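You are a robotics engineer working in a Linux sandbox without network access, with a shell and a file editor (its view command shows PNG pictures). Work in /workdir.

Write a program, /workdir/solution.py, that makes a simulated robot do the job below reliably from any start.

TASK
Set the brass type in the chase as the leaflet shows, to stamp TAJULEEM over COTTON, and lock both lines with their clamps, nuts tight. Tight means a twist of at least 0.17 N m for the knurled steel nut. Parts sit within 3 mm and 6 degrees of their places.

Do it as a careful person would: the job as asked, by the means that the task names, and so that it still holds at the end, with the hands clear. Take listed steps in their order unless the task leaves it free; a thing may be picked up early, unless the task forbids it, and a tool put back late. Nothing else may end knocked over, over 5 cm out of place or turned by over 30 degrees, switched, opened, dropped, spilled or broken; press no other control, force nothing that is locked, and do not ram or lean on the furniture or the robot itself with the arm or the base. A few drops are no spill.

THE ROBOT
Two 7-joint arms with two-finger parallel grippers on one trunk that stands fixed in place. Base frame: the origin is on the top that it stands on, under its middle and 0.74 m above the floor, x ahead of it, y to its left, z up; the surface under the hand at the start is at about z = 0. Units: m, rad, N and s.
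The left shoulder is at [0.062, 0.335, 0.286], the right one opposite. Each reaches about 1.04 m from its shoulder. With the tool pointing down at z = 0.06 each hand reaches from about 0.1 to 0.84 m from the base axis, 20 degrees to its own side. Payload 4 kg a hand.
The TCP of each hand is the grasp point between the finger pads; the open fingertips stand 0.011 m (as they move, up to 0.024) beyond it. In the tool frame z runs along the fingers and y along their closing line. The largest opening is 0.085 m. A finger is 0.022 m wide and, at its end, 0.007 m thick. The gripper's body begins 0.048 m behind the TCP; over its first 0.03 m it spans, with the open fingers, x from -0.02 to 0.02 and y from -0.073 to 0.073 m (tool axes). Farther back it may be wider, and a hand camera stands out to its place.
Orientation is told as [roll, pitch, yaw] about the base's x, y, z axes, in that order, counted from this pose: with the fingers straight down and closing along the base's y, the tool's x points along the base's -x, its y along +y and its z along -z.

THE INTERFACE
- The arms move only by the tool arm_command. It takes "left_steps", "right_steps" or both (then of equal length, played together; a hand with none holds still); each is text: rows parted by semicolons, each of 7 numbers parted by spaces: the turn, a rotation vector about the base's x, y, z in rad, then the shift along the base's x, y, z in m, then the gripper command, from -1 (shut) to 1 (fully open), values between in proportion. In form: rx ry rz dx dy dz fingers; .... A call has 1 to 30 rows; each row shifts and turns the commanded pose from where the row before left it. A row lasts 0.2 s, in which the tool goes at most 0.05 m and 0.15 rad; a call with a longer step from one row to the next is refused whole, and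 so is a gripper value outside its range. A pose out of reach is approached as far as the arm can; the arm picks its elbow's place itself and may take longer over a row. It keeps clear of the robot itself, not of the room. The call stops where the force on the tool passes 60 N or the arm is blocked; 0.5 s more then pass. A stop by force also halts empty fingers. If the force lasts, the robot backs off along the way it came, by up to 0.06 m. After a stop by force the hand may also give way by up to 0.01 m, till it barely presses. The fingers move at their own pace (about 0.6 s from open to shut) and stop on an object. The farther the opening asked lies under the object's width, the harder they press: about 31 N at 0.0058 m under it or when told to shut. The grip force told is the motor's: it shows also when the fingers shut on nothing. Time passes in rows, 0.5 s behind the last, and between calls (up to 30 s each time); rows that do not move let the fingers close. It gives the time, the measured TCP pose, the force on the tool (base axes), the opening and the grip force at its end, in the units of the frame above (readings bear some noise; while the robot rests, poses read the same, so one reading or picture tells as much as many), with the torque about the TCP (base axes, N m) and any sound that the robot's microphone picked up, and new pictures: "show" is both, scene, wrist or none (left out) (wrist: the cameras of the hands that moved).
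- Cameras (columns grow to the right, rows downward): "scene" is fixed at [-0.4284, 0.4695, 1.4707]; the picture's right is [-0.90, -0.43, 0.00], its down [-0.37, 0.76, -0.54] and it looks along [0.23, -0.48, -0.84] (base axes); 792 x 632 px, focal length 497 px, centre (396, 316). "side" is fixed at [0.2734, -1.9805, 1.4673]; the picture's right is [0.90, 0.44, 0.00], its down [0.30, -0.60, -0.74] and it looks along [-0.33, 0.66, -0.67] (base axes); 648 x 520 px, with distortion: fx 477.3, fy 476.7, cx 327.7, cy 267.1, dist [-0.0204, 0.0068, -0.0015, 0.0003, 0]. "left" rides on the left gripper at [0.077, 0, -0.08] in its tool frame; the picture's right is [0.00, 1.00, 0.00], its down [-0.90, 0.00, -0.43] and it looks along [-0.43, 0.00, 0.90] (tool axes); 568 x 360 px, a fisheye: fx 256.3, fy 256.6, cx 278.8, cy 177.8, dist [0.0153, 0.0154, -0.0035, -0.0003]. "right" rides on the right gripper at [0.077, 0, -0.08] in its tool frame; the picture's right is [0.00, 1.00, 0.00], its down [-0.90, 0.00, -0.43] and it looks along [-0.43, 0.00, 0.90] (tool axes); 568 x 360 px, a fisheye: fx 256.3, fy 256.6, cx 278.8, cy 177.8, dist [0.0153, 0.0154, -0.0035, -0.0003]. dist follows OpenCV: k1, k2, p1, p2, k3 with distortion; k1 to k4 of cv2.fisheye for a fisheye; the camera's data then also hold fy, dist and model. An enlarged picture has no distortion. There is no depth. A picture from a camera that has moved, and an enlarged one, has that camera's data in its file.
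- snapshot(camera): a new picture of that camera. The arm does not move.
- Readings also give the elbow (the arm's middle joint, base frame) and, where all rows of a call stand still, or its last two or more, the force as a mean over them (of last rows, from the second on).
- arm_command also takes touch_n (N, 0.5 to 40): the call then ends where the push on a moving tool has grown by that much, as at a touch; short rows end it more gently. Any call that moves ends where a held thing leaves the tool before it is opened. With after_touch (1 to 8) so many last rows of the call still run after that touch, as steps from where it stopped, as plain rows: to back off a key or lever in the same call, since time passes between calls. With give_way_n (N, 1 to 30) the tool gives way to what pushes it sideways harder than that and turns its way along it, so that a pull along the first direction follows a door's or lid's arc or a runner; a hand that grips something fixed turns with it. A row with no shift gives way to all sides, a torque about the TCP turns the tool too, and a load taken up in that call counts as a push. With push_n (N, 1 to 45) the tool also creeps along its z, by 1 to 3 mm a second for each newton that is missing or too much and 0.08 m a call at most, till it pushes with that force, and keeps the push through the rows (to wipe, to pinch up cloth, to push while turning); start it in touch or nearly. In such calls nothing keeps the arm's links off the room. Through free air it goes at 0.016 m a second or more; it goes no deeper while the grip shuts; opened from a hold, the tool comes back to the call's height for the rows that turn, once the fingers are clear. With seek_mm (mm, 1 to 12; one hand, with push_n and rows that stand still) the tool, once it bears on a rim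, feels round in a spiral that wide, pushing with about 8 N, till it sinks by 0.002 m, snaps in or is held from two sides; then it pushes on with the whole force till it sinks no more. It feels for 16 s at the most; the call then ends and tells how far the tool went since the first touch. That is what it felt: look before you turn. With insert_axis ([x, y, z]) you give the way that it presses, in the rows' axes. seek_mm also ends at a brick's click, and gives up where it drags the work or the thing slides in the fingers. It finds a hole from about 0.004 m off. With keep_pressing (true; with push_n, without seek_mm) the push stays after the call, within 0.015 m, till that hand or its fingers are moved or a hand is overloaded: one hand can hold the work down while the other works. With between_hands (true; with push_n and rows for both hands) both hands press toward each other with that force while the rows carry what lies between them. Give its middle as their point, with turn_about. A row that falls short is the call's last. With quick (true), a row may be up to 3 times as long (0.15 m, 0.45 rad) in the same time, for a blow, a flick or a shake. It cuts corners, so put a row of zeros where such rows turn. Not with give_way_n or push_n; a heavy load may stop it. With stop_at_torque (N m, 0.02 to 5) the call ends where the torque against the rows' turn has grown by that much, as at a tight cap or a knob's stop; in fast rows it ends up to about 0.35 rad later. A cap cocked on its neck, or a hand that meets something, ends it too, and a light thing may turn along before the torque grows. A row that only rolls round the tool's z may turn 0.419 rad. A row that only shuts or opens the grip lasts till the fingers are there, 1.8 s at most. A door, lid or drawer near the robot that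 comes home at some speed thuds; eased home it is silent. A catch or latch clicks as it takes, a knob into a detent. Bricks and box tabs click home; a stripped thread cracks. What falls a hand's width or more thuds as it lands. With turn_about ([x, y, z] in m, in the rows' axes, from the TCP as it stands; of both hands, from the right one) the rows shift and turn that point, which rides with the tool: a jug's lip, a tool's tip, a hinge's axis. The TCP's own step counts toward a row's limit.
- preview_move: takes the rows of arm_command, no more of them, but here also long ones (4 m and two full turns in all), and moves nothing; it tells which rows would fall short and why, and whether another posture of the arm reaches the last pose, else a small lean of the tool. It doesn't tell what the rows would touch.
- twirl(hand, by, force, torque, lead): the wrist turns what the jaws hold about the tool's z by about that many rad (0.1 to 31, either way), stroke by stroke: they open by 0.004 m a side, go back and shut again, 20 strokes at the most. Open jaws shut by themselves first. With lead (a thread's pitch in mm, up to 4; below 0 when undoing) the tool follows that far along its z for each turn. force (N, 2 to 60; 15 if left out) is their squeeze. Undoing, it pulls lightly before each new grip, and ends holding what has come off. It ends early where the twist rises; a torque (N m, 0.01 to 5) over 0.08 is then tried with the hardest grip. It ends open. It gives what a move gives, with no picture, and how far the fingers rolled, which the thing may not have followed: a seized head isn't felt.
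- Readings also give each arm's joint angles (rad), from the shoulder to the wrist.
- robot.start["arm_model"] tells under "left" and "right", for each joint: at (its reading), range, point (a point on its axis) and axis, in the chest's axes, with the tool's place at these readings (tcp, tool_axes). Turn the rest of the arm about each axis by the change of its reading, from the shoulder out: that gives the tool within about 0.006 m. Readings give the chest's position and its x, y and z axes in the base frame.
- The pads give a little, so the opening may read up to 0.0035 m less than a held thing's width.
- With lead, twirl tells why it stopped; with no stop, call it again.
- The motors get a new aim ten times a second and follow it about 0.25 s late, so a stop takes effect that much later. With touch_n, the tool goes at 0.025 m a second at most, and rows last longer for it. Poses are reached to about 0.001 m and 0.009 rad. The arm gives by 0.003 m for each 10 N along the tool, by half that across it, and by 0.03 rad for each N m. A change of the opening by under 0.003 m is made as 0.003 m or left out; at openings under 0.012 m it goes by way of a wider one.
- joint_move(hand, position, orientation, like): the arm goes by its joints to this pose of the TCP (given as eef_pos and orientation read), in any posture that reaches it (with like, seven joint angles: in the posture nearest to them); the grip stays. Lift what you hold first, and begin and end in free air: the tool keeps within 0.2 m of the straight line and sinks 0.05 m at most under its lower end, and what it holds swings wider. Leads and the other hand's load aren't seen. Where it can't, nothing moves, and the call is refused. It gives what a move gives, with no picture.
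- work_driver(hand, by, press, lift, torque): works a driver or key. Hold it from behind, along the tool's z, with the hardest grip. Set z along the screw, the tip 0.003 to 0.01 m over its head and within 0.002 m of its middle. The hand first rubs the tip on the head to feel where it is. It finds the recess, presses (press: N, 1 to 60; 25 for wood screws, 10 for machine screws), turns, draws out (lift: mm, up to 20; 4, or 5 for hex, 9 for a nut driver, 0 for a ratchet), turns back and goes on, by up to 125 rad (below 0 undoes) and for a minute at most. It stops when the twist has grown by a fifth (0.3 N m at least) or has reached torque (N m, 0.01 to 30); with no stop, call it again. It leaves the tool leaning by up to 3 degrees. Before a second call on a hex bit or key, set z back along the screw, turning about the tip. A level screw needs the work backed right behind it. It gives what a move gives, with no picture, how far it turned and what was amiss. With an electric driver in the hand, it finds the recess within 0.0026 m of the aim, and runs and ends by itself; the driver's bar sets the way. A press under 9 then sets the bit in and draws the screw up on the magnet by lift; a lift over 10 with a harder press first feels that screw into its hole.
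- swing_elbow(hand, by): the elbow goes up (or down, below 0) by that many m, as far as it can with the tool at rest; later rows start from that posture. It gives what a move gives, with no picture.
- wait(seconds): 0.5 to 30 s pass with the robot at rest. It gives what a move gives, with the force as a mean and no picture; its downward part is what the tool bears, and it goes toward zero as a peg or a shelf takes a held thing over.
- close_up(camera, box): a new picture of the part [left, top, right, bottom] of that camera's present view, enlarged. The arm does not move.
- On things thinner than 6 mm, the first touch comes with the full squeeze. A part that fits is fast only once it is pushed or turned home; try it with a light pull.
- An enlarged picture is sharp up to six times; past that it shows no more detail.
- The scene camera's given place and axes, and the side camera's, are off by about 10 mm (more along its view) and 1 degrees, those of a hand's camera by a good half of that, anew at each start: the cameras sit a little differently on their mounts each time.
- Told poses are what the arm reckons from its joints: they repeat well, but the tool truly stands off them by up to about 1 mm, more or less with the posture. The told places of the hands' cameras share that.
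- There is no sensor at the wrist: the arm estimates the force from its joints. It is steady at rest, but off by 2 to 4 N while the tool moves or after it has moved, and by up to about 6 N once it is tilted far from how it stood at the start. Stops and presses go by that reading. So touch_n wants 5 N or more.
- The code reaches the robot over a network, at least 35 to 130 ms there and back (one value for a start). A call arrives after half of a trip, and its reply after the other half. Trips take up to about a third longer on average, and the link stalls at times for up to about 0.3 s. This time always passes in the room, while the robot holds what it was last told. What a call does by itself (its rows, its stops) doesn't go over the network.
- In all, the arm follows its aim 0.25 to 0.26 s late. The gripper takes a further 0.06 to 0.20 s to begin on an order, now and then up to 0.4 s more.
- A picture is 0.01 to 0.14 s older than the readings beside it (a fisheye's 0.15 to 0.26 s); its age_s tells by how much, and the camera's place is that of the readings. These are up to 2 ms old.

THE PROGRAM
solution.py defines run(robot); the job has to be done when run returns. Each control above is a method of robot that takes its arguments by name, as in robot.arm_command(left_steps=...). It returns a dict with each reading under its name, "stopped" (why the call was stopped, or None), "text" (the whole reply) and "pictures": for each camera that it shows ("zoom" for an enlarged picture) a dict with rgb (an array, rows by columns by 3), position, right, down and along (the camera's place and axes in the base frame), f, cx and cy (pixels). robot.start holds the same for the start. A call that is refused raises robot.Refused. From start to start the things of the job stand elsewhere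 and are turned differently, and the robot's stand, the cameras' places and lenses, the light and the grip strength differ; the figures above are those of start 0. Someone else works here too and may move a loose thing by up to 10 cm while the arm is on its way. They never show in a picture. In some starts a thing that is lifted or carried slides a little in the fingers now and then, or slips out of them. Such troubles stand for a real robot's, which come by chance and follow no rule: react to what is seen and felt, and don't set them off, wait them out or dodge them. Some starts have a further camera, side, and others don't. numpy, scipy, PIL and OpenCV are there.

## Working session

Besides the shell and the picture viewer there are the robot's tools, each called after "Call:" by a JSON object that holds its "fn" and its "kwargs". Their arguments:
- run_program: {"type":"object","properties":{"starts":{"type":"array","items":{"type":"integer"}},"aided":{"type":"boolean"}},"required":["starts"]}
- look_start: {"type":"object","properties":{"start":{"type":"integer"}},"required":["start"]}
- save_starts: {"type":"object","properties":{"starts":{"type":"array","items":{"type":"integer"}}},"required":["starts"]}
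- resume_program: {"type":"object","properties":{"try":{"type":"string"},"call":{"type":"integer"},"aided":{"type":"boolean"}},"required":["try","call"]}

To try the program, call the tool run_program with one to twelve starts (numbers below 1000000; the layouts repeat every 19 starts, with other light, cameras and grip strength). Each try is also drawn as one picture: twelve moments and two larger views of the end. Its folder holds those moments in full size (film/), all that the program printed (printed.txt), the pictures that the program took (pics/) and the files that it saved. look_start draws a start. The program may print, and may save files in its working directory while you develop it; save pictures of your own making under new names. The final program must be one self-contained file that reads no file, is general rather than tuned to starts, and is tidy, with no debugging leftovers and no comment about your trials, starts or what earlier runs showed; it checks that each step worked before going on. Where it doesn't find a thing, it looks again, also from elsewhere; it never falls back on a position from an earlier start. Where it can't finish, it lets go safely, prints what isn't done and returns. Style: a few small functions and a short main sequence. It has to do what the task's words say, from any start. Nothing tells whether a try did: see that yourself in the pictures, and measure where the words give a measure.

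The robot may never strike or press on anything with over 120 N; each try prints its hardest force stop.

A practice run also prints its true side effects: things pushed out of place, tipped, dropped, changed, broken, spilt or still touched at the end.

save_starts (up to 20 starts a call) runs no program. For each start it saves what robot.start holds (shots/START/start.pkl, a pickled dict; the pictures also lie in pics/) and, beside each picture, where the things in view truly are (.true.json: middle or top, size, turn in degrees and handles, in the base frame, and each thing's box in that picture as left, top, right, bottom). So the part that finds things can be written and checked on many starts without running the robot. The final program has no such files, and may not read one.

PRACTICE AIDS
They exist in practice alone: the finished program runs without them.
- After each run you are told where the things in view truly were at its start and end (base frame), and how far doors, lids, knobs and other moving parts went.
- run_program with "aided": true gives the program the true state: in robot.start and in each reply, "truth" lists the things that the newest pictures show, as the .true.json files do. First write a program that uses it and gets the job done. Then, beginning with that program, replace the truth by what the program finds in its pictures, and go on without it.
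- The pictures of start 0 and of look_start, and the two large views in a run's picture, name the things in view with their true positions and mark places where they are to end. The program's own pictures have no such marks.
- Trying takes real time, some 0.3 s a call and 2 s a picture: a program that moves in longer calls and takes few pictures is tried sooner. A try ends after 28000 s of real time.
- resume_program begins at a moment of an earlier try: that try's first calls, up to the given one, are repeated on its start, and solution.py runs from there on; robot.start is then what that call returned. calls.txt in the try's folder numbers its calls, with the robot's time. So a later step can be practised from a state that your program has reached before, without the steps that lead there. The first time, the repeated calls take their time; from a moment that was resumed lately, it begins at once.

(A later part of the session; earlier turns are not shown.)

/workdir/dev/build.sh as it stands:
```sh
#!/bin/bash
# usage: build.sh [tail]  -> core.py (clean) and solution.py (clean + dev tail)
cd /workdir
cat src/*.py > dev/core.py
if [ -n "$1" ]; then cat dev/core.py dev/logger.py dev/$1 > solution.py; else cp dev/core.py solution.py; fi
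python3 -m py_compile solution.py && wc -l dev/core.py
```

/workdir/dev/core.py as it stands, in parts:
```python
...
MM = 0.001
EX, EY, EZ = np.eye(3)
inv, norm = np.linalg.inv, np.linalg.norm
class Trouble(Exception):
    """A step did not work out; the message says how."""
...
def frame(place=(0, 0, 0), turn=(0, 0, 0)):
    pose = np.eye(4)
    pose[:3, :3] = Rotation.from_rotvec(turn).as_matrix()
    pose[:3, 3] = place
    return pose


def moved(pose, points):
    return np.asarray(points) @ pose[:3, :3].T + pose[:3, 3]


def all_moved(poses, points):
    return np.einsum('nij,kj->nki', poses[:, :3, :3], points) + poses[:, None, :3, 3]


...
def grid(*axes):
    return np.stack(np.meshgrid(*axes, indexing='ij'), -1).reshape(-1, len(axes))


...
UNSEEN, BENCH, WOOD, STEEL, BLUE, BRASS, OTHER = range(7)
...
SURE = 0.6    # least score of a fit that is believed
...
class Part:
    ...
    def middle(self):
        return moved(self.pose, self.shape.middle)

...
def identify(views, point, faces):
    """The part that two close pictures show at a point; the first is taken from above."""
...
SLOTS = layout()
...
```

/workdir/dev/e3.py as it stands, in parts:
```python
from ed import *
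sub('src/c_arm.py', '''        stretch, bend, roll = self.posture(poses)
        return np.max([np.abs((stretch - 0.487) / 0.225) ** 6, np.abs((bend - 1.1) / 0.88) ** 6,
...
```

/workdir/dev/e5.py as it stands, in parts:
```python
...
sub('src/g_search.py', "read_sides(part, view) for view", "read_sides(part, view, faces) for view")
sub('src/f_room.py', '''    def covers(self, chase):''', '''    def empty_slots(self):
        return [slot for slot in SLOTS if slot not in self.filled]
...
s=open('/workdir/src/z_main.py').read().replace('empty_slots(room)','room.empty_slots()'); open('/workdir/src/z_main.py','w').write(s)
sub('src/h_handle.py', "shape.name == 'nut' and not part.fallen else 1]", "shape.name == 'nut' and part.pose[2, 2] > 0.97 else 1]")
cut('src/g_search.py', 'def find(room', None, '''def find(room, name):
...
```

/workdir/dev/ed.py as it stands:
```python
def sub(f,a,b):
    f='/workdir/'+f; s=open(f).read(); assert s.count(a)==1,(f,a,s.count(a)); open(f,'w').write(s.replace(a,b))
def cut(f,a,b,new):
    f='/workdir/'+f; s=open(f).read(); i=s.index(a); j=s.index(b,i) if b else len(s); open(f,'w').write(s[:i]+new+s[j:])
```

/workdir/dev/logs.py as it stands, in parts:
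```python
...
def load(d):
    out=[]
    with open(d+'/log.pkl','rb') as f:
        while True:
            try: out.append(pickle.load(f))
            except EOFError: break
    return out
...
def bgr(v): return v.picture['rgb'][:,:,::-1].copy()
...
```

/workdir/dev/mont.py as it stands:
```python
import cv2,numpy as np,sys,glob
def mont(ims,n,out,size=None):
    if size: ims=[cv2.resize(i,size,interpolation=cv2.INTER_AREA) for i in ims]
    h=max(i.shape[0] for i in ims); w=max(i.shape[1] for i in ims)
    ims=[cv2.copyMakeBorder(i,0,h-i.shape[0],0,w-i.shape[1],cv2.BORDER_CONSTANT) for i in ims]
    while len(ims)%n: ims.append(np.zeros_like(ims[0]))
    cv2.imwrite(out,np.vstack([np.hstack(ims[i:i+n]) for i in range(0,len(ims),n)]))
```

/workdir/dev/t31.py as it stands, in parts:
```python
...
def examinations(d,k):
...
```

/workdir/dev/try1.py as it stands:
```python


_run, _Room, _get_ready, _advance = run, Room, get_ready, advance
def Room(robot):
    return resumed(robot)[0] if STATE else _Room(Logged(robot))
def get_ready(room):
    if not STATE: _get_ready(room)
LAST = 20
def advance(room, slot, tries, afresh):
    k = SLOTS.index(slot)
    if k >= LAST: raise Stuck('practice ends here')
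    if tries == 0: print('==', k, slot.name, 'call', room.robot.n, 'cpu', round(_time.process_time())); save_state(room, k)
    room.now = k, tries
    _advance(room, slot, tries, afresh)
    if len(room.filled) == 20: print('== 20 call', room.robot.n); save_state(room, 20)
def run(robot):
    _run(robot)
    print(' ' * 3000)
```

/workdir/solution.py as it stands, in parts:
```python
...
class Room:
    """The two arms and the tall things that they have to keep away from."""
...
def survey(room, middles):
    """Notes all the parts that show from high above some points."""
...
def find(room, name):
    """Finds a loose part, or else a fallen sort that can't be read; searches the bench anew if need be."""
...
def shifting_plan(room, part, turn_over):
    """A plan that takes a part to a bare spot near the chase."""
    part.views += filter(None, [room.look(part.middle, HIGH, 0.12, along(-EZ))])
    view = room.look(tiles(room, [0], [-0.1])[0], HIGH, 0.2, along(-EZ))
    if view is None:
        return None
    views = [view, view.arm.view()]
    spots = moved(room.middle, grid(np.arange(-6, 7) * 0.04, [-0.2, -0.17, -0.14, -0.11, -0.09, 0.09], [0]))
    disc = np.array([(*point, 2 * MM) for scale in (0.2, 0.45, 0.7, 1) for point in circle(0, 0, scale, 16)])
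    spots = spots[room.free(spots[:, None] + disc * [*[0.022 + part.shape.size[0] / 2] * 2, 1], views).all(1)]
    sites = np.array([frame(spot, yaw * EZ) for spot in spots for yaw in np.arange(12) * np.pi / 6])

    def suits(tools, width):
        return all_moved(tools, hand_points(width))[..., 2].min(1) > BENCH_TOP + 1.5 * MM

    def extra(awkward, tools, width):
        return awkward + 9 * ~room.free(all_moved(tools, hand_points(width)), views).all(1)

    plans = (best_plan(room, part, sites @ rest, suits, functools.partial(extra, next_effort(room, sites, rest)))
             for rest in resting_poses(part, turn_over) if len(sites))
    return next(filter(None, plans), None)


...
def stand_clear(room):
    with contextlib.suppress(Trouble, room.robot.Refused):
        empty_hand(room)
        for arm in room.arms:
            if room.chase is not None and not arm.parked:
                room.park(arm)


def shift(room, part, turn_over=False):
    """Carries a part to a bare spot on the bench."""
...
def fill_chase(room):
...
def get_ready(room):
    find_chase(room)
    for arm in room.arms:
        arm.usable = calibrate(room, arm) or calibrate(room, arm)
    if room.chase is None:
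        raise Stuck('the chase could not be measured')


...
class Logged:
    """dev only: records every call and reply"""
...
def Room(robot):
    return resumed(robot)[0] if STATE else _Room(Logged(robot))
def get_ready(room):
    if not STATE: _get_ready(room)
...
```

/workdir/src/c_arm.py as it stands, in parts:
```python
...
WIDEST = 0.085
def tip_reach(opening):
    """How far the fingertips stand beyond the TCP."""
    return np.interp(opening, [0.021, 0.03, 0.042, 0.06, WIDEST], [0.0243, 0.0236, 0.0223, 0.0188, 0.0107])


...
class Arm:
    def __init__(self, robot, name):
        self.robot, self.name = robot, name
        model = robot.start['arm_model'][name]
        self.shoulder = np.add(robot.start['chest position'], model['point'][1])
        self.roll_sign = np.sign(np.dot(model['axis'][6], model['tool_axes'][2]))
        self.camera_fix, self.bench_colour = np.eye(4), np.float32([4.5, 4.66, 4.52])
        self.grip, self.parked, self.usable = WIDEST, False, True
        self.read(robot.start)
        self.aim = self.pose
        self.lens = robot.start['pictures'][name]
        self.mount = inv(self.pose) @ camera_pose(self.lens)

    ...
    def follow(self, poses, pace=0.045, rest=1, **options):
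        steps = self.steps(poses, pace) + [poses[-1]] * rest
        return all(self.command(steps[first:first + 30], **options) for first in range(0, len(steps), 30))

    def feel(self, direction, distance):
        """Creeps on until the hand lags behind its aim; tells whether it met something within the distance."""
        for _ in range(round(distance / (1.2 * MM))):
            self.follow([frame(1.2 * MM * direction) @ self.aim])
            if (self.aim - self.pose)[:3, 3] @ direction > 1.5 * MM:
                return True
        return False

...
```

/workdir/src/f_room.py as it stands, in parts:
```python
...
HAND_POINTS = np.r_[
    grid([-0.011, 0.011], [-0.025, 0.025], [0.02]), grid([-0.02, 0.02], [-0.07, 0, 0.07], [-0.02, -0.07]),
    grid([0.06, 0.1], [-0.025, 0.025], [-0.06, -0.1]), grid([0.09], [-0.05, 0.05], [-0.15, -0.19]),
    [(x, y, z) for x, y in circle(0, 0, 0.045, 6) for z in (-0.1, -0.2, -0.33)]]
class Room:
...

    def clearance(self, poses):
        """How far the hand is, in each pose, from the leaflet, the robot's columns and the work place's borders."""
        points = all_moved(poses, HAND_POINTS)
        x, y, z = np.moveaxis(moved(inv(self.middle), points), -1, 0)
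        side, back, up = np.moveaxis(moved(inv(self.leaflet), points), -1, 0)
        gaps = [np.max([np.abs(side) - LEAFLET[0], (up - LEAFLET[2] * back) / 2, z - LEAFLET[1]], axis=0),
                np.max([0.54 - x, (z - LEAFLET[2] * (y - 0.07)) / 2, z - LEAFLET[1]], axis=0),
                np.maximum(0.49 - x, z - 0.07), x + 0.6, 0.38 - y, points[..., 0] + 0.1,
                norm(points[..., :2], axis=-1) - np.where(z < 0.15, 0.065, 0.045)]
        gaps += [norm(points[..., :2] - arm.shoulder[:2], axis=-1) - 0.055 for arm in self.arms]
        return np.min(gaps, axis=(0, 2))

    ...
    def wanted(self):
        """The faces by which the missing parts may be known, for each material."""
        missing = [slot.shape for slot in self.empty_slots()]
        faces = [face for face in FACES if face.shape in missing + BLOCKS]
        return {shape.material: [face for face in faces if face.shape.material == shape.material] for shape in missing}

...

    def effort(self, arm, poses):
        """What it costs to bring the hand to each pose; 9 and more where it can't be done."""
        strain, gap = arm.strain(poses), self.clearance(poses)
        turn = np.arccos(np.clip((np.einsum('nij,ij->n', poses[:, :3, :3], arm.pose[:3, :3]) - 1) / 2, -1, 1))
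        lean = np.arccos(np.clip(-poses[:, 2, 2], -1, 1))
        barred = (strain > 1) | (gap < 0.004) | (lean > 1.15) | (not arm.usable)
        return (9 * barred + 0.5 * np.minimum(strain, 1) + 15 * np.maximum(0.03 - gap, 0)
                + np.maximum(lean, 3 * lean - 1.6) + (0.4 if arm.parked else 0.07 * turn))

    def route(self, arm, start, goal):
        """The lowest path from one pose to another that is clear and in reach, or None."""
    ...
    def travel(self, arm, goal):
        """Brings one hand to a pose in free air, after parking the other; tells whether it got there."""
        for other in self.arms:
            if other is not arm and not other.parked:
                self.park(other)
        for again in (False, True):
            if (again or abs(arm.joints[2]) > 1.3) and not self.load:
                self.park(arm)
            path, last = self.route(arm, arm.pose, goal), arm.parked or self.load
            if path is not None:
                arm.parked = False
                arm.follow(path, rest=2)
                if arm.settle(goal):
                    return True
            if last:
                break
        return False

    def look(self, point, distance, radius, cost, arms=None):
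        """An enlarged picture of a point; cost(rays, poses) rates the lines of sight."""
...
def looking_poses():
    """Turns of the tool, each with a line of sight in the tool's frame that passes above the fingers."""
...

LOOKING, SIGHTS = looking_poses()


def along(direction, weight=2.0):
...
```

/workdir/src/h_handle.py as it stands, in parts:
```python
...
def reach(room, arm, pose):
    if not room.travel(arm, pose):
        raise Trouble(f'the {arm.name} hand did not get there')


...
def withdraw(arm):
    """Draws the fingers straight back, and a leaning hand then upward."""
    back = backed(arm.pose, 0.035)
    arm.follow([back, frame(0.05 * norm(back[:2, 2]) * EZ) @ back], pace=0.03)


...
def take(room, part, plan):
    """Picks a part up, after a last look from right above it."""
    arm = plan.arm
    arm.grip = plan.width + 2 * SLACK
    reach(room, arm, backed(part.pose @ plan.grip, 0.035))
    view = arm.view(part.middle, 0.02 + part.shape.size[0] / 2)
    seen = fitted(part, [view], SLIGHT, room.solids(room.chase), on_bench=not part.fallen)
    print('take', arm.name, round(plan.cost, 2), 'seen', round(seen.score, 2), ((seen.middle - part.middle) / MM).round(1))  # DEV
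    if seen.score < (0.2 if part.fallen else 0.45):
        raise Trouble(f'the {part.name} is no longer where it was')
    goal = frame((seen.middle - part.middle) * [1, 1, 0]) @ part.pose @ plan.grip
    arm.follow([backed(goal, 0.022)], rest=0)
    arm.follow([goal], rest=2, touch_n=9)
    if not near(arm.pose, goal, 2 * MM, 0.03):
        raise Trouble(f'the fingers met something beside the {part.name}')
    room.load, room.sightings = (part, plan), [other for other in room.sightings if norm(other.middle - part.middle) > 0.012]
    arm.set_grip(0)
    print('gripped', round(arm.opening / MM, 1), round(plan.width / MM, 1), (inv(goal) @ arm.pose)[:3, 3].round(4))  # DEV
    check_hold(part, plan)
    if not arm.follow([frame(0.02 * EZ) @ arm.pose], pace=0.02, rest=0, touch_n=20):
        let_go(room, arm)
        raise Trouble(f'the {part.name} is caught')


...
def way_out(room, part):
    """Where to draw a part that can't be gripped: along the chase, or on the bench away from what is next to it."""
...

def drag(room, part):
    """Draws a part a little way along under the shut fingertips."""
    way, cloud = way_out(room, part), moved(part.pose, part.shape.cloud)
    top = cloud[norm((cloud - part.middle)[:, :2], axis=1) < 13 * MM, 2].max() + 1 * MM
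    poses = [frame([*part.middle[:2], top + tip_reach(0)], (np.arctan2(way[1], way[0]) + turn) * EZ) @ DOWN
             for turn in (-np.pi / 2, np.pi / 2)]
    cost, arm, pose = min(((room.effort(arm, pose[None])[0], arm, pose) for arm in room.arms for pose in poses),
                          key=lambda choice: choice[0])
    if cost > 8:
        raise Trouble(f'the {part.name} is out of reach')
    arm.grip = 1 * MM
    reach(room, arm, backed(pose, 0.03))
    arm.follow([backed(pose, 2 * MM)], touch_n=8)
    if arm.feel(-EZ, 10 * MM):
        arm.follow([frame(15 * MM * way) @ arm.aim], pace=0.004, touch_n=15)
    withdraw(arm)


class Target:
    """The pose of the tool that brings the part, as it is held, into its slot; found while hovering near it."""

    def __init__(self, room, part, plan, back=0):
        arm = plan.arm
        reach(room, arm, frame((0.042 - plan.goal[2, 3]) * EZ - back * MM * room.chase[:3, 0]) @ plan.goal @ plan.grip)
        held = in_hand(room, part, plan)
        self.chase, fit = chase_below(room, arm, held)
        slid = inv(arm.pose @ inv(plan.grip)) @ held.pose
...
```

```bash
cd /workdir; cat dev/logs.py dev/logger.py; cat dev/t35.py; ls runs/037_start47 | head -20; grep -n -i -E "reach|O " runs/037_start47/printed.txt | tail -30
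```

```text
import pickle,cv2,types,numpy as np,sys,glob,os
sys.path.insert(0,'/workdir/dev')
from mont import mont
import core
from core import *
def load(d):
    out=[]
    with open(d+'/log.pkl','rb') as f:
        while True:
            try: out.append(pickle.load(f))
            except EOFError: break
    return out
def dec(p): return {**p,'rgb':cv2.imdecode(p['rgb'],-1)} if p['rgb'].ndim<3 else p
def replay(d):
    """returns arms, list of (tag, view), notes"""
    L=load(d); s=L[0][2]; s['pictures']={c:dec(p) for c,p in s['pictures'].items()}
    rb=types.SimpleNamespace(start=s); arms={h:Arm(rb,h) for h in('left','right')}
    views=[['start',View(arms[h],s['pictures'][h])] for h in arms]; notes=[]
    for n,(name,kw,r) in enumerate(L[1:]):
        if name=='note':
            notes.append(r)
            if isinstance(r[0],str) and views[-1][0] is None: views[-1][0]=r[0]; views[-1][1].note=r
        elif isinstance(r,dict):
            if 'left_eef_pos' in r:
                for a in arms.values(): a.read(r)
            if name in('close_up','snapshot') and kw['camera'] in arms:
                v=View(arms[kw['camera']],dec(list(r['pictures'].values())[0])); v.truth=r.get('truth'); views.append([None,v])
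    return arms,views,notes
def bgr(v): return v.picture['rgb'][:,:,::-1].copy()
def resumed_views(d,first=0,last=10**9):
    """views of a run with state notes, numbered by call; arms get their calibration"""
    L=load(d); st=[r for n,k,r in L if n=='note' and r[0]=='state'][0]; s=st[3]['start']
    s['pictures']={c:{**p,'rgb':np.zeros(p['rgb'],np.uint8)} for c,p in s['pictures'].items()}
    room=Room(types.SimpleNamespace(start=s)); room.middle,room.leaflet,room.chase=st[3]['room']
    arms={a.name:a for a in room.arms}
    for a,v in zip(room.arms,st[3]['arms']): a.__dict__.update(v)
    n=st[1]-[i for i,x in enumerate(x for x in L[1:] if x[0]!='note' or x[2] is st) if x[2] is st][0]; V={}
    for name,kw,r in L[1:]:
        if name=='note': continue
        n+=1
        if not isinstance(r,dict): continue
        if 'left_eef_pos' in r:
            for a in arms.values(): a.read(r)
        if name in('close_up','snapshot') and first<=n<=last: V[n]=View(arms[kw['camera']],dec(list(r['pictures'].values())[0])); V[n].truth=r.get('truth')
    return room,V
def sheet(V,cols=4,size=(320,320),out='/workdir/m1.png'):
    ims=[]
    for n,v in V.items():
        im=cv2.resize(bgr(v) if hasattr(v,'picture') else v,size,interpolation=cv2.INTER_AREA); cv2.putText(im,str(n),(4,18),0,.6,(0,255,255),2); ims.append(im)
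    mont(ims,cols,out)
def overlay(v,shape,pose,im=None,col=(0,0,255)):
    im=bgr(v) if im is None else im
    for p in v.pixels(moved(pose,shape.points[showing(v,pose,shape)])): cv2.circle(im,tuple(np.int32(np.round(p))),2,col,-1)
    return im


import pickle as _pickle, time as _time
class Logged:
    """dev only: records every call and reply"""
    def __init__(self, robot):
        self._r = robot; self.start = robot.start; self.Refused = robot.Refused
        self._f = open('log.pkl', 'wb'); self.n = 0; self.truth = robot.start.get('truth')
        self._put('start', {}, robot.start)
    def _put(self, name, kw, reply):
        if isinstance(reply, dict):
            reply = dict(reply)
            reply['pictures'] = {c: {**p, 'rgb': cv2.imencode('.png', p['rgb'])[1]} for c, p in reply.get('pictures', {}).items()}
        _pickle.dump((name, kw, reply), self._f); self._f.flush()
    def note(self, *what): _pickle.dump(('note', {}, what), self._f); self._f.flush()
    def __getattr__(self, name):
        def call(**kw):
            self.n += 1
            try: reply = getattr(self._r, name)(**kw)
            except self.Refused as e:
                self._put(name, kw, str(e)); raise
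            self._put(name, kw, reply); self.last = reply
            if reply.get('truth'): self.truth = reply['truth']
            return reply
        return call


def save_state(room, k):
    start = dict(room.robot.start); start.pop('truth', None)
    start['pictures'] = {c: {**p, 'rgb': p['rgb'].shape} for c, p in start['pictures'].items()}
    room.robot.note('state', room.robot.n, k, dict(
        start=start, room=(room.middle, room.leaflet, room.chase), locked=[(s.name, s.pose) for s in room.filled],
        sightings=[(FACES.index(p.face), p.pose, p.score) for p in room.sightings if p.face in FACES],
        arms=[{a: getattr(arm, a) for a in ('camera_fix', 'bench_colour', 'grip', 'parked', 'aim', 'usable')} for arm in room.arms]))


def resumed(robot):
    import base64, zlib
    n, k, state = _pickle.loads(zlib.decompress(base64.b64decode(STATE)))
    now, start = robot.start, state['start']
    start['pictures'] = {c: {**p, 'rgb': np.zeros(p['rgb'], np.uint8)} for c, p in start['pictures'].items()}
    class Shim:
        def __getattr__(self, name): return start if name == 'start' else getattr(robot, name)
    room = _Room(Logged(Shim())); room.robot.n = n
    room.middle, room.leaflet, room.chase = state['room']
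    room.filled = [slot for slot in SLOTS if any(np.allclose(slot.pose, p) for _, p in state['locked'])]
    room.sightings = [Part(FACES[f], p, s) for f, p, s in state['sightings']]
    for arm, values in zip(room.arms, state['arms']):
        arm.read(now); arm.__dict__.update(values)
    return room, k
STATE = None
# replays examinations of lying sorts and tells what bars standing them up
import sys,time; sys.path.insert(0,'/workdir/dev')
from t31 import *
d='runs/'+sys.argv[1]; k=int(sys.argv[2])
room,V,ex=examinations(d,k); slot=SLOTS[k]; ns=list(V)
ims=[]
for n,p,top,second,wide in ex[:int(sys.argv[3])]:
    faces=room.wanted()[BRASS]; part=identify([top,second],p,faces)
    if not part or part.score<SURE or part.name!='block': continue
    i=ns.index(n)+2; got=None
    while not got and i<len(ns) and i<ns.index(n)+6: got=read_sides(part,V[ns[i]],faces); i+=1
    if not got: continue
    part=got; part.views.append(wide); views=[V[ns[i]],V[ns[i+1]]]
    print(n,part.name,part.middle.round(3),'top dir',part.pose[:3,2].round(2))
    for grips,poor,width in holds(part):
        if not len(grips): continue
        lean=np.degrees(np.arccos(-(part.pose@grips[0])[2,2]))
        if abs(lean-20)>3 or abs(width-0.0208)>1e-4: continue
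        P=all_moved(part.pose@grips,hand_points(width)); fr=room.free(P,part.views); j=fr.sum(1).argmax()
        print(fr[j].size-fr[j].sum(),(hand_points(width)[~fr[j]]/MM).round()[:6].tolist(),(P[j][~fr[j]][:6,2]/MM).round())
        for v in (part.views[0],part.views[-1]):
            im=bgr(v); im[v.lowness==0]//=3
            for q,ok in zip(v.pixels(P[j]),fr[j]): cv2.circle(im,tuple(np.int32(q)),2 if ok else 4,(0,255,0) if ok else (0,0,255),-1)
            ims.append(cv2.resize(im,(340,300)))
        break
mont(ims,4,'/workdir/m1.png')
calls.txt
film
film.png
log.pkl
pics
printed.txt
solution.py
248:located O (np.float64(0.27), array([-61.5, -44.8,  23. ]), array([-0.09, -0.64, -0.76]))
259:sits O 0.82 [-0.1  0.4  0.4] [ 0.6  0.3 -0. ]
264:Trying again: the O is out of reach
265:located O (np.float64(0.29), array([ 44.8, -44.6,  22.9]), array([ 0.11, -0.77, -0.63]))
276:sits O 0.82 [-0.2  0.5  0.4] [ 0.3  0.  -0.2]
283:Trying again: the O is out of reach
284:located O (np.float64(0.31), array([ 51.7, -44.7,  23.4]), array([-0.11, -0.04, -0.99]))
295:sits O 0.8 [-0.4  0.7  0.5] [0.1 0.1 0.3]
301:Trying again: the O is out of reach
302:located O (np.float64(0.3), array([ 55. , -45. ,  22.7]), array([-0.11, -0.83, -0.55]))
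313:sits O 0.82 [-0.2  0.5  0.4] [0.2 0.2 0.1]
320:Trying again: the O is out of reach
321:located O (np.float64(0.27), array([ 75.6, -45. ,  24.2]), array([-0.13, -0.29, -0.95]))
332:sits O 0.82 [-0.2  0.3  0.5] [0.4 0.2 0.2]
339:Trying again: the O is out of reach
340:located O (np.float64(0.3), array([ 45.6, -44.6,  22.9]), array([-0.11, -0.65, -0.75]))
351:sits O 0.82 [-0.3  0.2  0.5] [0.2 0.5 0.5]
356:Trying again: the O is out of reach
357:located O (np.float64(0.28), array([ 43.7, -44.8,  23.7]), array([ 0.13, -0.64, -0.76]))
368:sits O 0.81 [-0.2  0.5  0.5] [0.5 0.4 0.1]
374:Trying again: the O is out of reach
375:located O (np.float64(0.27), array([-64.9, -44.8,  23.2]), array([-0.1 , -0.61, -0.78]))
386:sits O 0.83 [-0.2  0.2  0.4] [0.4 0.5 0.3]
391:Trying again: the O is out of reach
392:located O (np.float64(0.28), array([ 45. , -44.7,  22.7]), array([ 0.11, -0.87, -0.47]))
403:sits O 0.81 [-0.2  0.5  0.5] [0.4 0.5 0.1]
409:Trying again: the O is out of reach
410:located O (np.float64(0.31), array([ 50.5, -44.7,  23.3]), array([-0.11, -0.68, -0.72]))
421:sits O 0.81 [-0.2  0.5  0.4] [ 0.5  0.6 -0. ]
424:Stopped, as the O could not be set. Not done: O, N, spacer, clamp, clamp, nut, nut
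```

```bash
cd /workdir; sed -n 225,270p runs/037_start47/printed.txt | cut -c1-200; cat dev/t31.py
```

```text
sits T 0.78 [-0.1  0.4  0.3] [ 0.5 -0.2 -0.1]
sits T 0.78 [-0.4 -0.2  0.3] [ 0.2  0.6 -0.3]
examined block [ 0.475 -0.143  0.01 ] 0.77 -> ('O', np.float64(0.74))
shift False None
Trying again: the O is out of reach
located O (np.float64(0.27), array([-55.1, -44.7,  23.2]), array([-0.09, -0.65, -0.76]))
sits T 0.85 [0.  0.1 0.3] [ 0.2 -0.5 -0.2]
sits A 0.87 [-0.3  0.5  0.3] [ 1.3 -0.1 -0.1]
sits J 0.77 [-0.4  0.3  0.3] [-0.2 -0.5 -0.5]
sits U 0.74 [-0.2 -0.1  0.4] [ 0.4 -0.6  0.6]
sits L 0.72 [-0.5 -0.1  0.2] [ 0.3 -0.2 -0.6]
sits E 0.85 [-0.5  0.3  0.1] [ 0.8 -0.7 -0.3]
sits E 0.84 [-1.1  0.4  0.3] [0.4 0.6 1.4]
sits M 0.8 [-0.7  0.1  0.6] [-0.1 -0.5  0.5]
sits spacer 0.85 [ 0.3  0.1 -0. ] [-0.4 -0.8  0.1]
sits C 0.84 [-0.1  0.3  0.4] [0.4 0.7 0.1]
sits O 0.82 [-0.2  0.4  0.5] [0.2 0.3 0.3]
sits T 0.61 [-0.3 -1.  -0.2] [0.5 0.2 1.4]
sits T 0.7 [-0.6 -0.8  0.1] [ 0.5  1.  -1.9]
sits T 0.85 [0.2 0.2 0.1] [ 0.3 -0.8  0.9]
examined block [ 0.475 -0.143  0.01 ] 0.77 -> ('O', np.float64(0.74))
shift False None
Trying again: the O is out of reach
located O (np.float64(0.27), array([-61.5, -44.8,  23. ]), array([-0.09, -0.64, -0.76]))
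sits T 0.85 [-0.1  0.2  0.3] [ 0.8 -0.1 -0.3]
sits A 0.82 [0.  0.1 0.6] [ 0.8 -0.8 -0. ]
sits J 0.79 [-0.4  0.3  0.3] [-0.3 -0.3 -0.6]
sits U 0.75 [-0.1 -0.   0.4] [ 0.8 -0.6  0.6]
sits L 0.75 [-0.5  0.   0.4] [-0.1  0.1 -1.2]
sits E 0.83 [-0.5  0.2  0. ] [ 0.9 -0.8 -0.2]
sits E 0.85 [-0.9  0.4  0.3] [0.7 0.1 0.7]
sits M 0.79 [-0.8  0.   0.6] [ 0.1 -0.6  0.1]
sits spacer 0.84 [ 0.3  0.  -0.1] [-0.1 -0.7  0.3]
sits C 0.81 [ 0.2 -0.1  0.5] [0.  0.3 0.4]
sits O 0.82 [-0.1  0.4  0.4] [ 0.6  0.3 -0. ]
sits T 0.81 [-0.2  0.3  0.3] [0.4 0.3 0.1]
sits T 0.78 [-0.1 -0.1  0.2] [0.6 0.1 0.7]
examined block [ 0.475 -0.143  0.01 ] 0.77 -> ('O', np.float64(0.74))
shift False None
Trying again: the O is out of reach
located O (np.float64(0.29), array([ 44.8, -44.6,  22.9]), array([ 0.11, -0.77, -0.63]))
sits T 0.85 [0.1 0.1 0.4] [ 0.4 -0.7 -0.1]
sits A 0.82 [0.1 0.1 0.5] [ 0.6 -1.1  0.3]
sits J 0.77 [-0.3  0.3  0.3] [-0.2 -0.5 -0.7]
sits U 0.74 [-0.3 -0.3  0.4] [ 0.2 -0.3 -0.3]
sits L 0.74 [-0.5 -0.3  0.3] [-0.4  0.1 -0.6]
# re-plans a seating offline: run, slot, which examination (by place)
import sys,time; sys.path.insert(0,'/workdir/dev')
from logs import *
def examinations(d,k):
    st={r[2]:r[1] for n,_,r in load(d) if n=='note' and r[0]=='state'}
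    room,V=resumed_views(d,st[k],st.get(k+1,10**9)); room.filled=SLOTS[:k]; ns=list(V); out=[]
    for i,n in enumerate(ns[1:-1],1):
        if V[n].picture.get('model')=='fisheye' and ns[i-1]==n-1:
            top=V[n-1]; size=top.image.shape[1::-1]
            p=top.on_level(moved(top.pose,[(size[0]/2-top.picture['cx'])/top.picture['f'],(size[1]/2-top.picture['cy'])/top.picture['f'],1]),0.012)
            if abs(norm(p-top.pose[:3,3])-LOOK)<0.02 and top.picture['f']>400: out.append((n,p,top,V[ns[i+1]],V[n]))
    return room,V,out
if __name__=='__main__':
    room,V,ex=examinations('runs/'+sys.argv[1],int(sys.argv[2])); slot=SLOTS[int(sys.argv[2])]
    for a in room.arms: a.parked=True
    ims=[]
    for n,p,top,second,wide in ex:
        part=identify([top,second],p,room.wanted()[slot.shape.material])
        if not part or part.score<SURE: continue
        part.views.append(wide); plan=seating_plan(room,part,slot) if part.name==slot.name else None
        print(n,part.name,part.middle.round(3),round(part.score,2),plan and (plan.arm.name,round(plan.cost,2)))
        ims.append(cv2.resize(bgr(wide),(400,254)))
    mont(ims,3,'/workdir/m1.png')
```

```bash
cd /workdir/dev; cat > /tmp/e1.py <<'EOF'
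import sys; sys.path.insert(0,'/workdir/dev')
from ed import *
cut('src/h_handle.py','def drag(room, part):','class Target:','''def drag(room, part):
    """Draws a part a little way along under the lowest edge of the shut fingertips."""
    way, cloud = way_out(room, part), moved(part.pose, part.shape.cloud)
    top = cloud[norm((cloud - part.middle)[:, :2], axis=1) < 13 * MM, 2].max() + 1 * MM
    poses = TURNS.copy()
    tips = all_moved(poses, grid([-0.011, 0.011], [-0.007, 0.007], [tip_reach(0)]))
    lowest = tips[..., 2:] < tips[..., 2:].min(1, keepdims=True) + 1 * MM
    poses[:, :3, 3] = [*part.middle[:2], top] + 3 * MM * way - (tips * lowest).sum(1) / lowest.sum(1)
    costs = np.array([room.effort(arm, poses, HAND_POINTS[4:]) for arm in room.arms])
    costs += 0.3 * np.abs(poses[:, :3, 0] @ way) + room.doubt * room.chance.random(costs.shape)
    which, best = np.unravel_index(costs.argmin(), costs.shape)
    if costs[which, best] > 8:
        raise Trouble(f'the {part.name} is out of reach')
    arm, pose = room.arms[which], poses[best]
    print('drag', arm.name, costs.min().round(2), way.round(2), pose[:3, 2].round(2), pose[:3, 0].round(2))  # DEV
    arm.grip = 1 * MM
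    reach(room, arm, frame(0.04 * way * norm(pose[:2, 2]) + 0.03 * EZ) @ pose)
    arm.follow([frame(0.012 * EZ) @ pose, frame(2 * MM * EZ) @ pose], touch_n=8)
    if arm.feel(-EZ, 10 * MM):
        arm.follow([frame(15 * MM * way) @ arm.aim], pace=0.004, touch_n=15)
    withdraw(arm)


''')
sub('src/f_room.py','''    def clearance(self, poses):
        """How far the hand is, in each pose, from the leaflet, the robot's columns and the work place's borders."""
        points = all_moved(poses, HAND_POINTS)''','''    def clearance(self, poses, hand=HAND_POINTS):
        """How far the hand is, in each pose, from the leaflet, the robot's columns and the work place's borders."""
        points = all_moved(poses, hand)''')
sub('src/f_room.py','''    def effort(self, arm, poses):
        """What it costs to bring the hand to each pose; 9 and more where it can't be done."""
        strain, gap = arm.strain(poses), self.clearance(poses)
''','''    def effort(self, arm, poses, hand=HAND_POINTS):
        """What it costs to bring the hand to each pose; 9 and more where it can't be done."""
        strain, gap = arm.strain(poses), self.clearance(poses, hand)
        missed = (norm(poses[:, None, :3, 3] - arm.misses, axis=-1) < 0.06).sum(1)
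''')
sub('src/f_room.py','''        return (9 * barred + 0.5 * np.minimum(strain, 1) + 15 * np.maximum(0.03 - gap, 0)
''','''        return (9 * barred + 0.5 * np.minimum(strain, 1) + 15 * np.maximum(0.03 - gap, 0) + np.minimum(missed, 3)
''')
sub('src/f_room.py','''            if last:
                break
        return False
''','''            if last:
                break
        arm.misses = np.r_[arm.misses, [goal[:3, 3]]]
        return False
''')
sub('src/c_arm.py','''        self.grip, self.parked, self.usable = WIDEST, False, True
''','''        self.grip, self.parked, self.usable = WIDEST, False, True
        self.misses = np.zeros((0, 3))    # places that the hand did not get to
''')
sub('src/h_handle.py','(0.2 if part.fallen else 0.45)','(0.2 if part.fallen else 0.3)')
sub('src/f_room.py','''LOOKING, SIGHTS = looking_poses()
''','''LOOKING, SIGHTS = looking_poses()
TURNS = LOOKING[::5]
''')
EOF
python3 /tmp/e1.py; ./build.sh try1.py; grep -n "did not get there" /workdir/runs/03[2-7]*/printed.txt | cut -d: -f1 | uniq -c; cat > t36.py <<'EOF'
import sys,time; sys.path.insert(0,'/workdir/dev')
from t31 import *
d='runs/037_start47'; k=13
room,V,ex=examinations(d,k); slot=SLOTS[k]; ns=list(V)
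print(room.leaflet.round(3), room.middle.round(3))
ims=[]
for n,p,top,second,wide in ex[:6]:
    faces=room.wanted()[BRASS]; part=identify([top,second],p,faces)
    if not part or part.score<SURE: continue
    print(n,part.name,part.middle.round(3),part.pose[:3,:3].round(2).tolist(), moved(inv(room.leaflet),part.middle).round(3))
    i=ns.index(n)+2
    part.views+= [wide,V[ns[i]]]
    way=way_out(room,part); print('way',way.round(2), (inv(room.leaflet)[:3,:3]@way).round(2))
    cloud = moved(part.pose, part.shape.cloud)
    top = cloud[norm((cloud - part.middle)[:, :2], axis=1) < 13 * MM, 2].max() + 1 * MM
    poses = TURNS.copy()
    tips = all_moved(poses, grid([-0.011, 0.011], [-0.007, 0.007], [tip_reach(0)]))
    lowest = tips[..., 2:] < tips[..., 2:].min(1, keepdims=True) + 1 * MM
    poses[:, :3, 3] = [*part.middle[:2], top] + 3 * MM * way - (tips * lowest).sum(1) / lowest.sum(1)
    costs = np.array([room.effort(arm, poses, HAND_POINTS[4:]) for arm in room.arms])
    costs += 0.3 * np.abs(poses[:, :3, 0] @ way)
    w,b=np.unravel_index(costs.argmin(),costs.shape); pose=poses[b]
    print(np.sort(costs.ravel())[:8].round(2),w,pose[:3,2].round(2),pose[:3,0].round(2),room.clearance(pose[None]),room.clearance(pose[None],HAND_POINTS[4:]))
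    g=frame(0.04 * way * norm(pose[:2, 2]) + 0.03 * EZ) @ pose
    print('route',room.route(room.arms[w],room.arms[w].pose,g) is not None, room.clearance(g[None]))
    ims+= [cv2.resize(bgr(x),(400,300)) for x in (part.views[0],part.views[1],wide)]
mont(ims[:6],3,'/workdir/m1.png')
EOF
cd ..; python3 dev/t36.py
```

```text
1740 dev/core.py
      7 /workdir/runs/037_start46/printed.txt
[[-0.07   0.998  0.     0.49 ]
 [-0.998 -0.07   0.     0.059]
 [ 0.     0.     1.     0.021]
 [ 0.     0.     0.     1.   ]] [[-0.     1.     0.     0.352]
 [-1.    -0.     0.     0.088]
 [ 0.     0.     1.     0.001]
 [ 0.     0.     0.     1.   ]]
628 block [ 0.425 -0.29   0.012] [[-0.87, 0.48, -0.01], [-0.48, -0.87, -0.01], [-0.01, -0.01, 1.0]] [ 0.352 -0.04  -0.009]
way [-0.18  0.98  0.  ] [-0.97 -0.25  0.  ]
[0.2  0.26 0.35 0.41 0.42 0.43 0.43 0.43] 1 [-0.  0. -1.] [ 1. -0. -0.] [0.04534773] [0.04534773]
route True [0.04534773]
632 block [ 0.425 -0.29   0.013] [[-0.87, 0.49, -0.0], [-0.49, -0.87, -0.01], [-0.0, -0.0, 1.0]] [ 0.352 -0.04  -0.008]
way [-0.18  0.98  0.  ] [-0.97 -0.25  0.  ]
[0.2  0.26 0.35 0.41 0.42 0.43 0.43 0.43] 1 [-0.  0. -1.] [ 1. -0. -0.] [0.04506913] [0.04506913]
route True [0.04506913]
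683 block [ 0.473 -0.137  0.014] [[-0.97, -0.02, -0.25], [0.01, -1.0, 0.02], [-0.25, 0.02, 0.97]] [ 0.197 -0.003 -0.007]
way [-1.    0.08  0.  ] [-0.01 -1.    0.  ]
[0.92 1.02 1.06 1.08 1.11 1.11 1.14 1.16] 0 [ 0.  0. -1.] [-0.87 -0.5  -0.  ] [0.00125678] [0.0135762]
route True [0.00287253]
727 block [ 0.472 -0.137  0.018] [[-1.0, -0.03, -0.03], [0.02, -1.0, 0.05], [-0.03, 0.05, 1.0]] [ 0.197 -0.004 -0.003]
way [-1.    0.08  0.  ] [-0.01 -1.    0.  ]
[0.9  1.03 1.04 1.06 1.09 1.09 1.11 1.13] 0 [ 0.  0. -1.] [-0.87 -0.5  -0.  ] [0.00113309] [0.01537873]
route True [0.00467506]
```

```bash
cd /workdir; cat > dev/dragtest2.py <<'EOF'


YS = None
_way_out = way_out
def run(robot):
    global YS, way_out
    room = Room(Logged(robot)); get_ready(room)
    part = find(room, 'T')
    YS = [0.09, 0.1]
    shift(room, part, turn_over=True)
    YS = None
    way_out = lambda room, part: room.leaflet[:3, 1]
    for _ in range(4):
        part = find(room, 'T')
        back = moved(inv(room.leaflet), part.middle)[1]
        print('PLACE', part.name, moved(inv(room.leaflet), part.middle).round(3), part.pose[2, :3].round(2))
        if back > -0.008: break
        drag(room, part); room.sightings = []; survey(room, [part.middle])
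    way_out = _way_out
    survey(room, [part.middle])
    global SLOTS
    SLOTS = SLOTS[:1]
    try: fill_chase(room)
    except Stuck as e: print('STUCK', e)
    print('filled', len(room.filled))
    stand_clear(room); print(' ' * 3000)
EOF
dev/build.sh dragtest2.py; sed -i 's/\[-0.2, -0.17, -0.14, -0.11, -0.09, 0.09\]/YS or [-0.2, -0.17, -0.14, -0.11, -0.09, 0.09]/' solution.py; grep -n "YS or" solution.py; python3 -m py_compile solution.py
```

```text
1740 dev/core.py
1325:    spots = moved(room.middle, grid(np.arange(-6, 7) * 0.04, YS or [-0.2, -0.17, -0.14, -0.11, -0.09, 0.09], [0]))
```

Call:
{"fn": "run_program", "kwargs": {"starts": [0,9,2]}}

```text
start 0: the program crashed; ended at 140 s after 61 calls; force stops 0; side effects: none; picture: runs/038_start0/film.png
truly, at the start (base frame, m): brass t letter middle [0.486, -0.287, 0.012], turned 31.0 degrees; brass a letter middle [0.216, -0.11, 0.012], turned 3.0 degrees; brass j letter middle [0.438, 0.14, 0.012], turned -19.0 degrees; brass u letter middle [0.09, -0.182, 0.012], turned 1.0 degrees; brass l letter middle [0.258, 0.139, 0.012], turned -167.0 degrees; brass e letter middle [0.229, -0.245, 0.012], turned 138.0 degrees; brass e letter middle [0.361, -0.28, 0.012], turned 5.0 degrees; brass m letter middle [0.124, 0.091, 0.012], turned -178.0 degrees; blue wedge clamp middle [0.432, 0.259, 0.01], turned 167.0 degrees; blank spacer middle [0.124, 0.174, 0.01], turned 108.0 degrees; brass c letter middle [0.386, 0.39, 0.022], turned 68.0 degrees; brass o letter middle [0.513, -0.132, 0.012], turned -97.0 degrees; brass t letter middle [0.321, 0.251, 0.02], turned -97.0 degrees; brass t letter middle [0.164, -0.266, 0.012], turned 108.0 degrees; brass o letter middle [0.19, 0.126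, 0.012], turned 13.0 degrees; brass n letter middle [0.483, -0.089, 0.012], turned -134.0 degrees
truly, at the end (base frame, m): brass t letter middle [0.486, -0.287, 0.012], turned 31.0 degrees; brass a letter middle [0.216, -0.11, 0.012], turned 3.0 degrees; brass j letter middle [0.438, 0.14, 0.012], turned -19.0 degrees; brass u letter middle [0.09, -0.182, 0.012], turned 1.0 degrees; brass l letter middle [0.258, 0.139, 0.012], turned -167.0 degrees; brass e letter middle [0.229, -0.245, 0.012], turned 138.0 degrees; brass e letter middle [0.361, -0.28, 0.012], turned 5.0 degrees; brass m letter middle [0.124, 0.091, 0.012], turned -178.0 degrees; blue wedge clamp middle [0.432, 0.259, 0.01], turned 167.0 degrees; blank spacer middle [0.124, 0.174, 0.01], turned 108.0 degrees; brass c letter middle [0.386, 0.39, 0.022], turned 68.0 degrees; brass o letter middle [0.513, -0.132, 0.012], turned -97.0 degrees; brass t letter middle [0.321, 0.251, 0.02], turned -97.0 degrees; brass t letter middle [0.164, -0.266, 0.012], turned 108.0 degrees; brass o letter middle [0.19, 0.126, 0.012], turned 13.0 degrees; brass n letter middle [0.483, -0.089, 0.012], turned -134.0 degrees
left calibration [0.587 0.579] [-0.7  3.5  2.1] [-0.34 -0.33  0.23]
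right calibration [0.52 0.51] [-4.6  0.7  3.3] [ 0.05 -0.52 -0.44]
examined T [ 0.487 -0.289  0.015] 0.93 -> ('T', np.float64(0.9))
shift True None
Traceback (most recent call last):
  File "solution.py", line 1801, in run
    shift(room, part, turn_over=True)
    ~~~~~^^^^^^^^^^^^^^^^^^^^^^^^^^^^
  File "solution.py", line 1653, in shift
    raise Trouble(f'there is no way to take hold of the {part.name}')
<run_path>.Trouble: there is no way to take hold of the T

start 9: the program ran to its end; ended at 385 s after 207 calls; force stops 0; side effects: none; picture: runs/038_start9/film.png
truly, at the start (base frame, m): brass t letter middle [0.215, 0.106, 0.012], turned -7.0 degrees; brass a letter middle [0.534, -0.241, 0.012], turned -10.0 degrees; brass j letter middle [0.228, 0.373, 0.012], turned -71.0 degrees; brass u letter middle [0.233, -0.043, 0.012], turned 126.0 degrees; brass l letter middle [0.233, 0.143, 0.012], turned 92.0 degrees; brass e letter middle [0.237, 0.053, 0.012], turned -1.0 degrees; brass e letter middle [0.447, -0.059, 0.012], turned 32.0 degrees; brass m letter middle [0.453, 0.139, 0.012], turned 99.0 degrees; blue wedge clamp middle [0.129, 0.157, 0.01], turned 31.0 degrees; blank spacer middle [0.189, 0.307, 0.01], turned 106.0 degrees; brass c letter middle [0.196, 0.227, 0.012], turned 80.0 degrees; brass o letter middle [0.424, -0.29, 0.009], turned 133.0 degrees; brass t letter middle [0.25, 0.474, 0.012], turned -66.0 degrees; brass t letter middle [0.237, 0.019, 0.012], turned 97.0 degrees; brass o letter middle [0.449, 0.234, 0.012], turned 75.0 degrees; brass n letter middle [0.133, 0.042, 0.012], turned 47.0 degrees
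truly, at the end (base frame, m): brass t letter middle [0.234, 0.104, 0.007], turned -7.0 degrees; brass a letter middle [0.534, -0.241, 0.012], turned -10.0 degrees; brass j letter middle [0.228, 0.373, 0.012], turned -71.0 degrees; brass u letter middle [0.233, -0.043, 0.012], turned 126.0 degrees; brass l letter middle [0.233, 0.143, 0.012], turned 92.0 degrees; brass e letter middle [0.237, 0.053, 0.012], turned -1.0 degrees; brass e letter middle [0.447, -0.059, 0.012], turned 32.0 degrees; brass m letter middle [0.453, 0.139, 0.012], turned 99.0 degrees; blue wedge clamp middle [0.129, 0.157, 0.01], turned 31.0 degrees; blank spacer middle [0.189, 0.307, 0.01], turned 106.0 degrees; brass c letter middle [0.196, 0.227, 0.012], turned 80.0 degrees; brass o letter middle [0.424, -0.29, 0.009], turned 133.0 degrees; brass t letter middle [0.467, 0.284, 0.007], turned -1.0 degrees; brass t letter middle [0.381, 0.001, 0.02], turned -90.0 degrees; brass o letter middle [0.449, 0.234, 0.012], turned 75.0 degrees; brass n letter middle [0.133, 0.042, 0.012], turned 47.0 degrees

start 2: the program crashed; ended at 145 s after 62 calls; force stops 0; side effects: none; picture: runs/038_start2/film.png
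truly, at the start (base frame, m): brass t letter middle [0.207, -0.195, 0.012], turned -105.0 degrees; brass a letter middle [0.234, -0.091, 0.012], turned -72.0 degrees; brass j letter middle [0.266, 0.024, 0.012], turned -152.0 degrees; brass u letter middle [0.442, -0.275, 0.012], turned 156.0 degrees; brass l letter middle [0.173, 0.164, 0.012], turned 35.0 degrees; brass e letter middle [0.454, 0.011, 0.012], turned 76.0 degrees; brass e letter middle [0.196, 0.046, 0.012], turned 165.0 degrees; brass m letter middle [0.254, 0.218, 0.012], turned 4.0 degrees; blue wedge clamp middle [0.13, 0.244, 0.01], turned -16.0 degrees; blank spacer middle [0.44, 0.185, 0.01], turned -45.0 degrees; brass c letter middle [0.402, 0.503, 0.012], turned -153.0 degrees; brass o letter middle [0.316, -0.195, 0.02], turned 49.0 degrees; brass t letter middle [0.365, 0.385, 0.02], turned 34.0 degrees; brass t letter middle [0.341, -0.145, 0.022], turned 95.0 degrees; brass o letter middle [0.209, 0.004, 0.012], turned 148.0 degrees; brass n letter middle [0.444, -0.044, 0.012], turned 72.0 degrees
truly, at the end (base frame, m): brass t letter middle [0.207, -0.195, 0.012], turned -105.0 degrees; brass a letter middle [0.234, -0.091, 0.012], turned -72.0 degrees; brass j letter middle [0.266, 0.024, 0.012], turned -152.0 degrees; brass u letter middle [0.442, -0.275, 0.012], turned 156.0 degrees; brass l letter middle [0.173, 0.164, 0.012], turned 35.0 degrees; brass e letter middle [0.454, 0.011, 0.012], turned 76.0 degrees; brass e letter middle [0.196, 0.046, 0.012], turned 165.0 degrees; brass m letter middle [0.254, 0.218, 0.012], turned 4.0 degrees; blue wedge clamp middle [0.13, 0.244, 0.01], turned -16.0 degrees; blank spacer middle [0.44, 0.185, 0.01], turned -45.0 degrees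; brass c letter middle [0.402, 0.503, 0.012], turned -153.0 degrees; brass o letter middle [0.316, -0.195, 0.02], turned 49.0 degrees; brass t letter middle [0.365, 0.385, 0.02], turned 34.0 degrees; brass t letter middle [0.341, -0.145, 0.022], turned 95.0 degrees; brass o letter middle [0.209, 0.004, 0.012], turned 148.0 degrees; brass n letter middle [0.444, -0.044, 0.012], turned 72.0 degrees
left calibration [0.559 0.551] [-3.1 -2.8  0.4] [ 0.06 -0.34 -0.01]
right calibration [0.627 0.613] [ 0.3 -1.3 -3.9] [-0.36  0.59 -0.24]
examined T [ 0.207 -0.197  0.015] 0.93 -> ('T', np.float64(0.89))
shift True [0.442 0.262 0.007]
Traceback (most recent call last):
  File "solution.py", line 1801, in run
    shift(room, part, turn_over=True)
    ~~~~~^^^^^^^^^^^^^^^^^^^^^^^^^^^^
  File "solution.py", line 1654, in shift
    take(room, part, plan)
    ~~~~^^^^^^^^^^^^^^^^^^
  File "solution.py", line 1368, in take
    reach(room, arm, backed(part.pose @ plan.grip, 0.035))
    ~~~~~^^^^^^^^^^^^^^^^^^^^^^^^^^^^^^^^^^^^^^^^^^^^^^^^^
  File "solution.py", line 1345, in reach
    raise Trouble(f'the {arm.name} hand did not get there')
<run_path>.Trouble: the left hand did not get there
```

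```bash
cd /workdir; cat runs/038_start9/printed.txt | cut -c1-200 | head -70; cat > dev/t37.py <<'EOF'
import sys; sys.path.insert(0,'/workdir/dev')
from logs import *
L=load('runs/'+sys.argv[1]); a,b=int(sys.argv[2]),int(sys.argv[3]); n=0
for name,kw,r in L[1:]:
    if name=='note': continue
    n+=1
    if a<=n<=b and name in('arm_command','joint_move'):
        h='left' if 'left_steps' in kw or kw.get('hand')=='left' else 'right'
        if isinstance(r,dict): print(n,name,h,len(kw.get(h+'_steps','').split(';')),np.round(r[h+'_eef_pos'],3),np.round(r[h+'_orientation'],2),np.round(r[h+'_joint angles'],2),np.round(r[h+'_elbow'],2),r['stopped'],r['text'].split('\n')[0][:260])
        else: print(n,name,r)
EOF
python3 dev/t37.py 038_start2 50 62
```

```text
left calibration [0.589 0.58 ] [ 2.3  0.3 -1.2] [-0.07  0.03  0.12]
right calibration [0.57  0.561] [ 4.8  1.  -6.5] [ 0.22  0.76 -0.56]
examined T [0.248 0.473 0.015] 0.96 -> ('T', np.float64(0.89))
shift True [0.452 0.288 0.007]
take right 4.16 seen 0.88 [ 0.7 -0.3  0.2]
gripped 20.8 20.8 [0.0001 0.0009 0.0002]
examined T [0.442 0.288 0.012] 1.0 -> ('T', np.float64(0.82))
PLACE T [-0.217 -0.077 -0.013] [1. 0. 0.]
drag right 0.51 [ 0.99 -0.1   0.  ] [ 0.21  0.21 -0.96] [-0.02  0.98  0.21]
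examined block [0.453 0.285 0.01 ] 0.8 -> ('T', np.float64(0.82))
PLACE T [-0.216 -0.064 -0.013] [ 1. -0.  0.]
drag right 0.63 [ 0.99 -0.1   0.  ] [ 0.21  0.21 -0.96] [-0.51  0.86  0.08]
examined block [0.23  0.115 0.014] 0.83 -> ('T', np.float64(0.89))
PLACE T [-0.012 -0.283 -0.009] [-0. -0.  1.]
drag left 0.42 [ 0.99 -0.1   0.  ] [-0. -0. -1.] [ 0.  1. -0.]
examined T [0.236 0.019 0.015] 0.94 -> ('T', np.float64(0.9))
PLACE T [ 0.072 -0.252 -0.009] [-0. -0.  1.]
drag left 0.23 [ 0.99 -0.1   0.  ] [-0. -0. -1.] [ 0.5   0.87 -0.  ]
examined T [0.248 0.018 0.015] 0.95 -> ('T', np.float64(0.91))
take left 1.05 seen 0.92 [0.6 0.6 0.2]
gripped 20.8 20.8 [-0.0004  0.0004 -0.0008]
aim 0.83 [-0.4 -0.7 -0.3] [-0.1 -0.4  0.1] chase 0.72 [ 0.1 -0.3  0. ] [-0.02 -0.04  0.01]
  floor [-5.4  0.   1.3] [2.2 0.9 2. ]
  slid [-1.  -0.   2.7] [0.8 3.5 0.9]
sits T 0.8 [-0.   0.1  0.6] [-0.1  0.1  0.1]
filled 1
                                                                                                                                                                                                        
50 arm_command left 24 [ 0.14  -0.158  0.105] [0.   0.   2.62] [ 1.26  0.67 -0.23  1.62  0.19  0.87 -1.05] [0.14 0.08 0.62] None t: 129.7
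53 arm_command left 4 [ 0.204 -0.193  0.088] [0.   0.   2.62] [ 1.18  0.78 -0.22  1.45  0.2   0.92 -0.93] [0.18 0.06 0.59] None t: 131.7
56 arm_command left 8 [ 0.141 -0.156  0.312] [0.   0.   2.62] [ 1.24  0.46 -0.27  1.26  0.12  1.43 -0.98] [0.12 0.16 0.66] None t: 134.5
58 arm_command left 9 [0.186 0.11  0.301] [0.   0.   2.62] [ 0.87 -0.11 -0.15  1.98 -0.02  1.27 -0.49] [0.03 0.37 0.7 ] None t: 137.0
61 arm_command left 14 [0.583 0.335 0.66 ] [-0.    0.8   3.14] [ 0.31  0.09  0.4   0.91 -0.09  1.35  0.06] [0.1  0.32 0.71] None t: 142.6
62 joint_move left 1 [0.582 0.334 0.66 ] [-0.    0.8   3.14] [ 0.04  0.09  0.08  0.91 -0.03  1.35  0.02] [0.1  0.33 0.7 ] None t: 144.5
```

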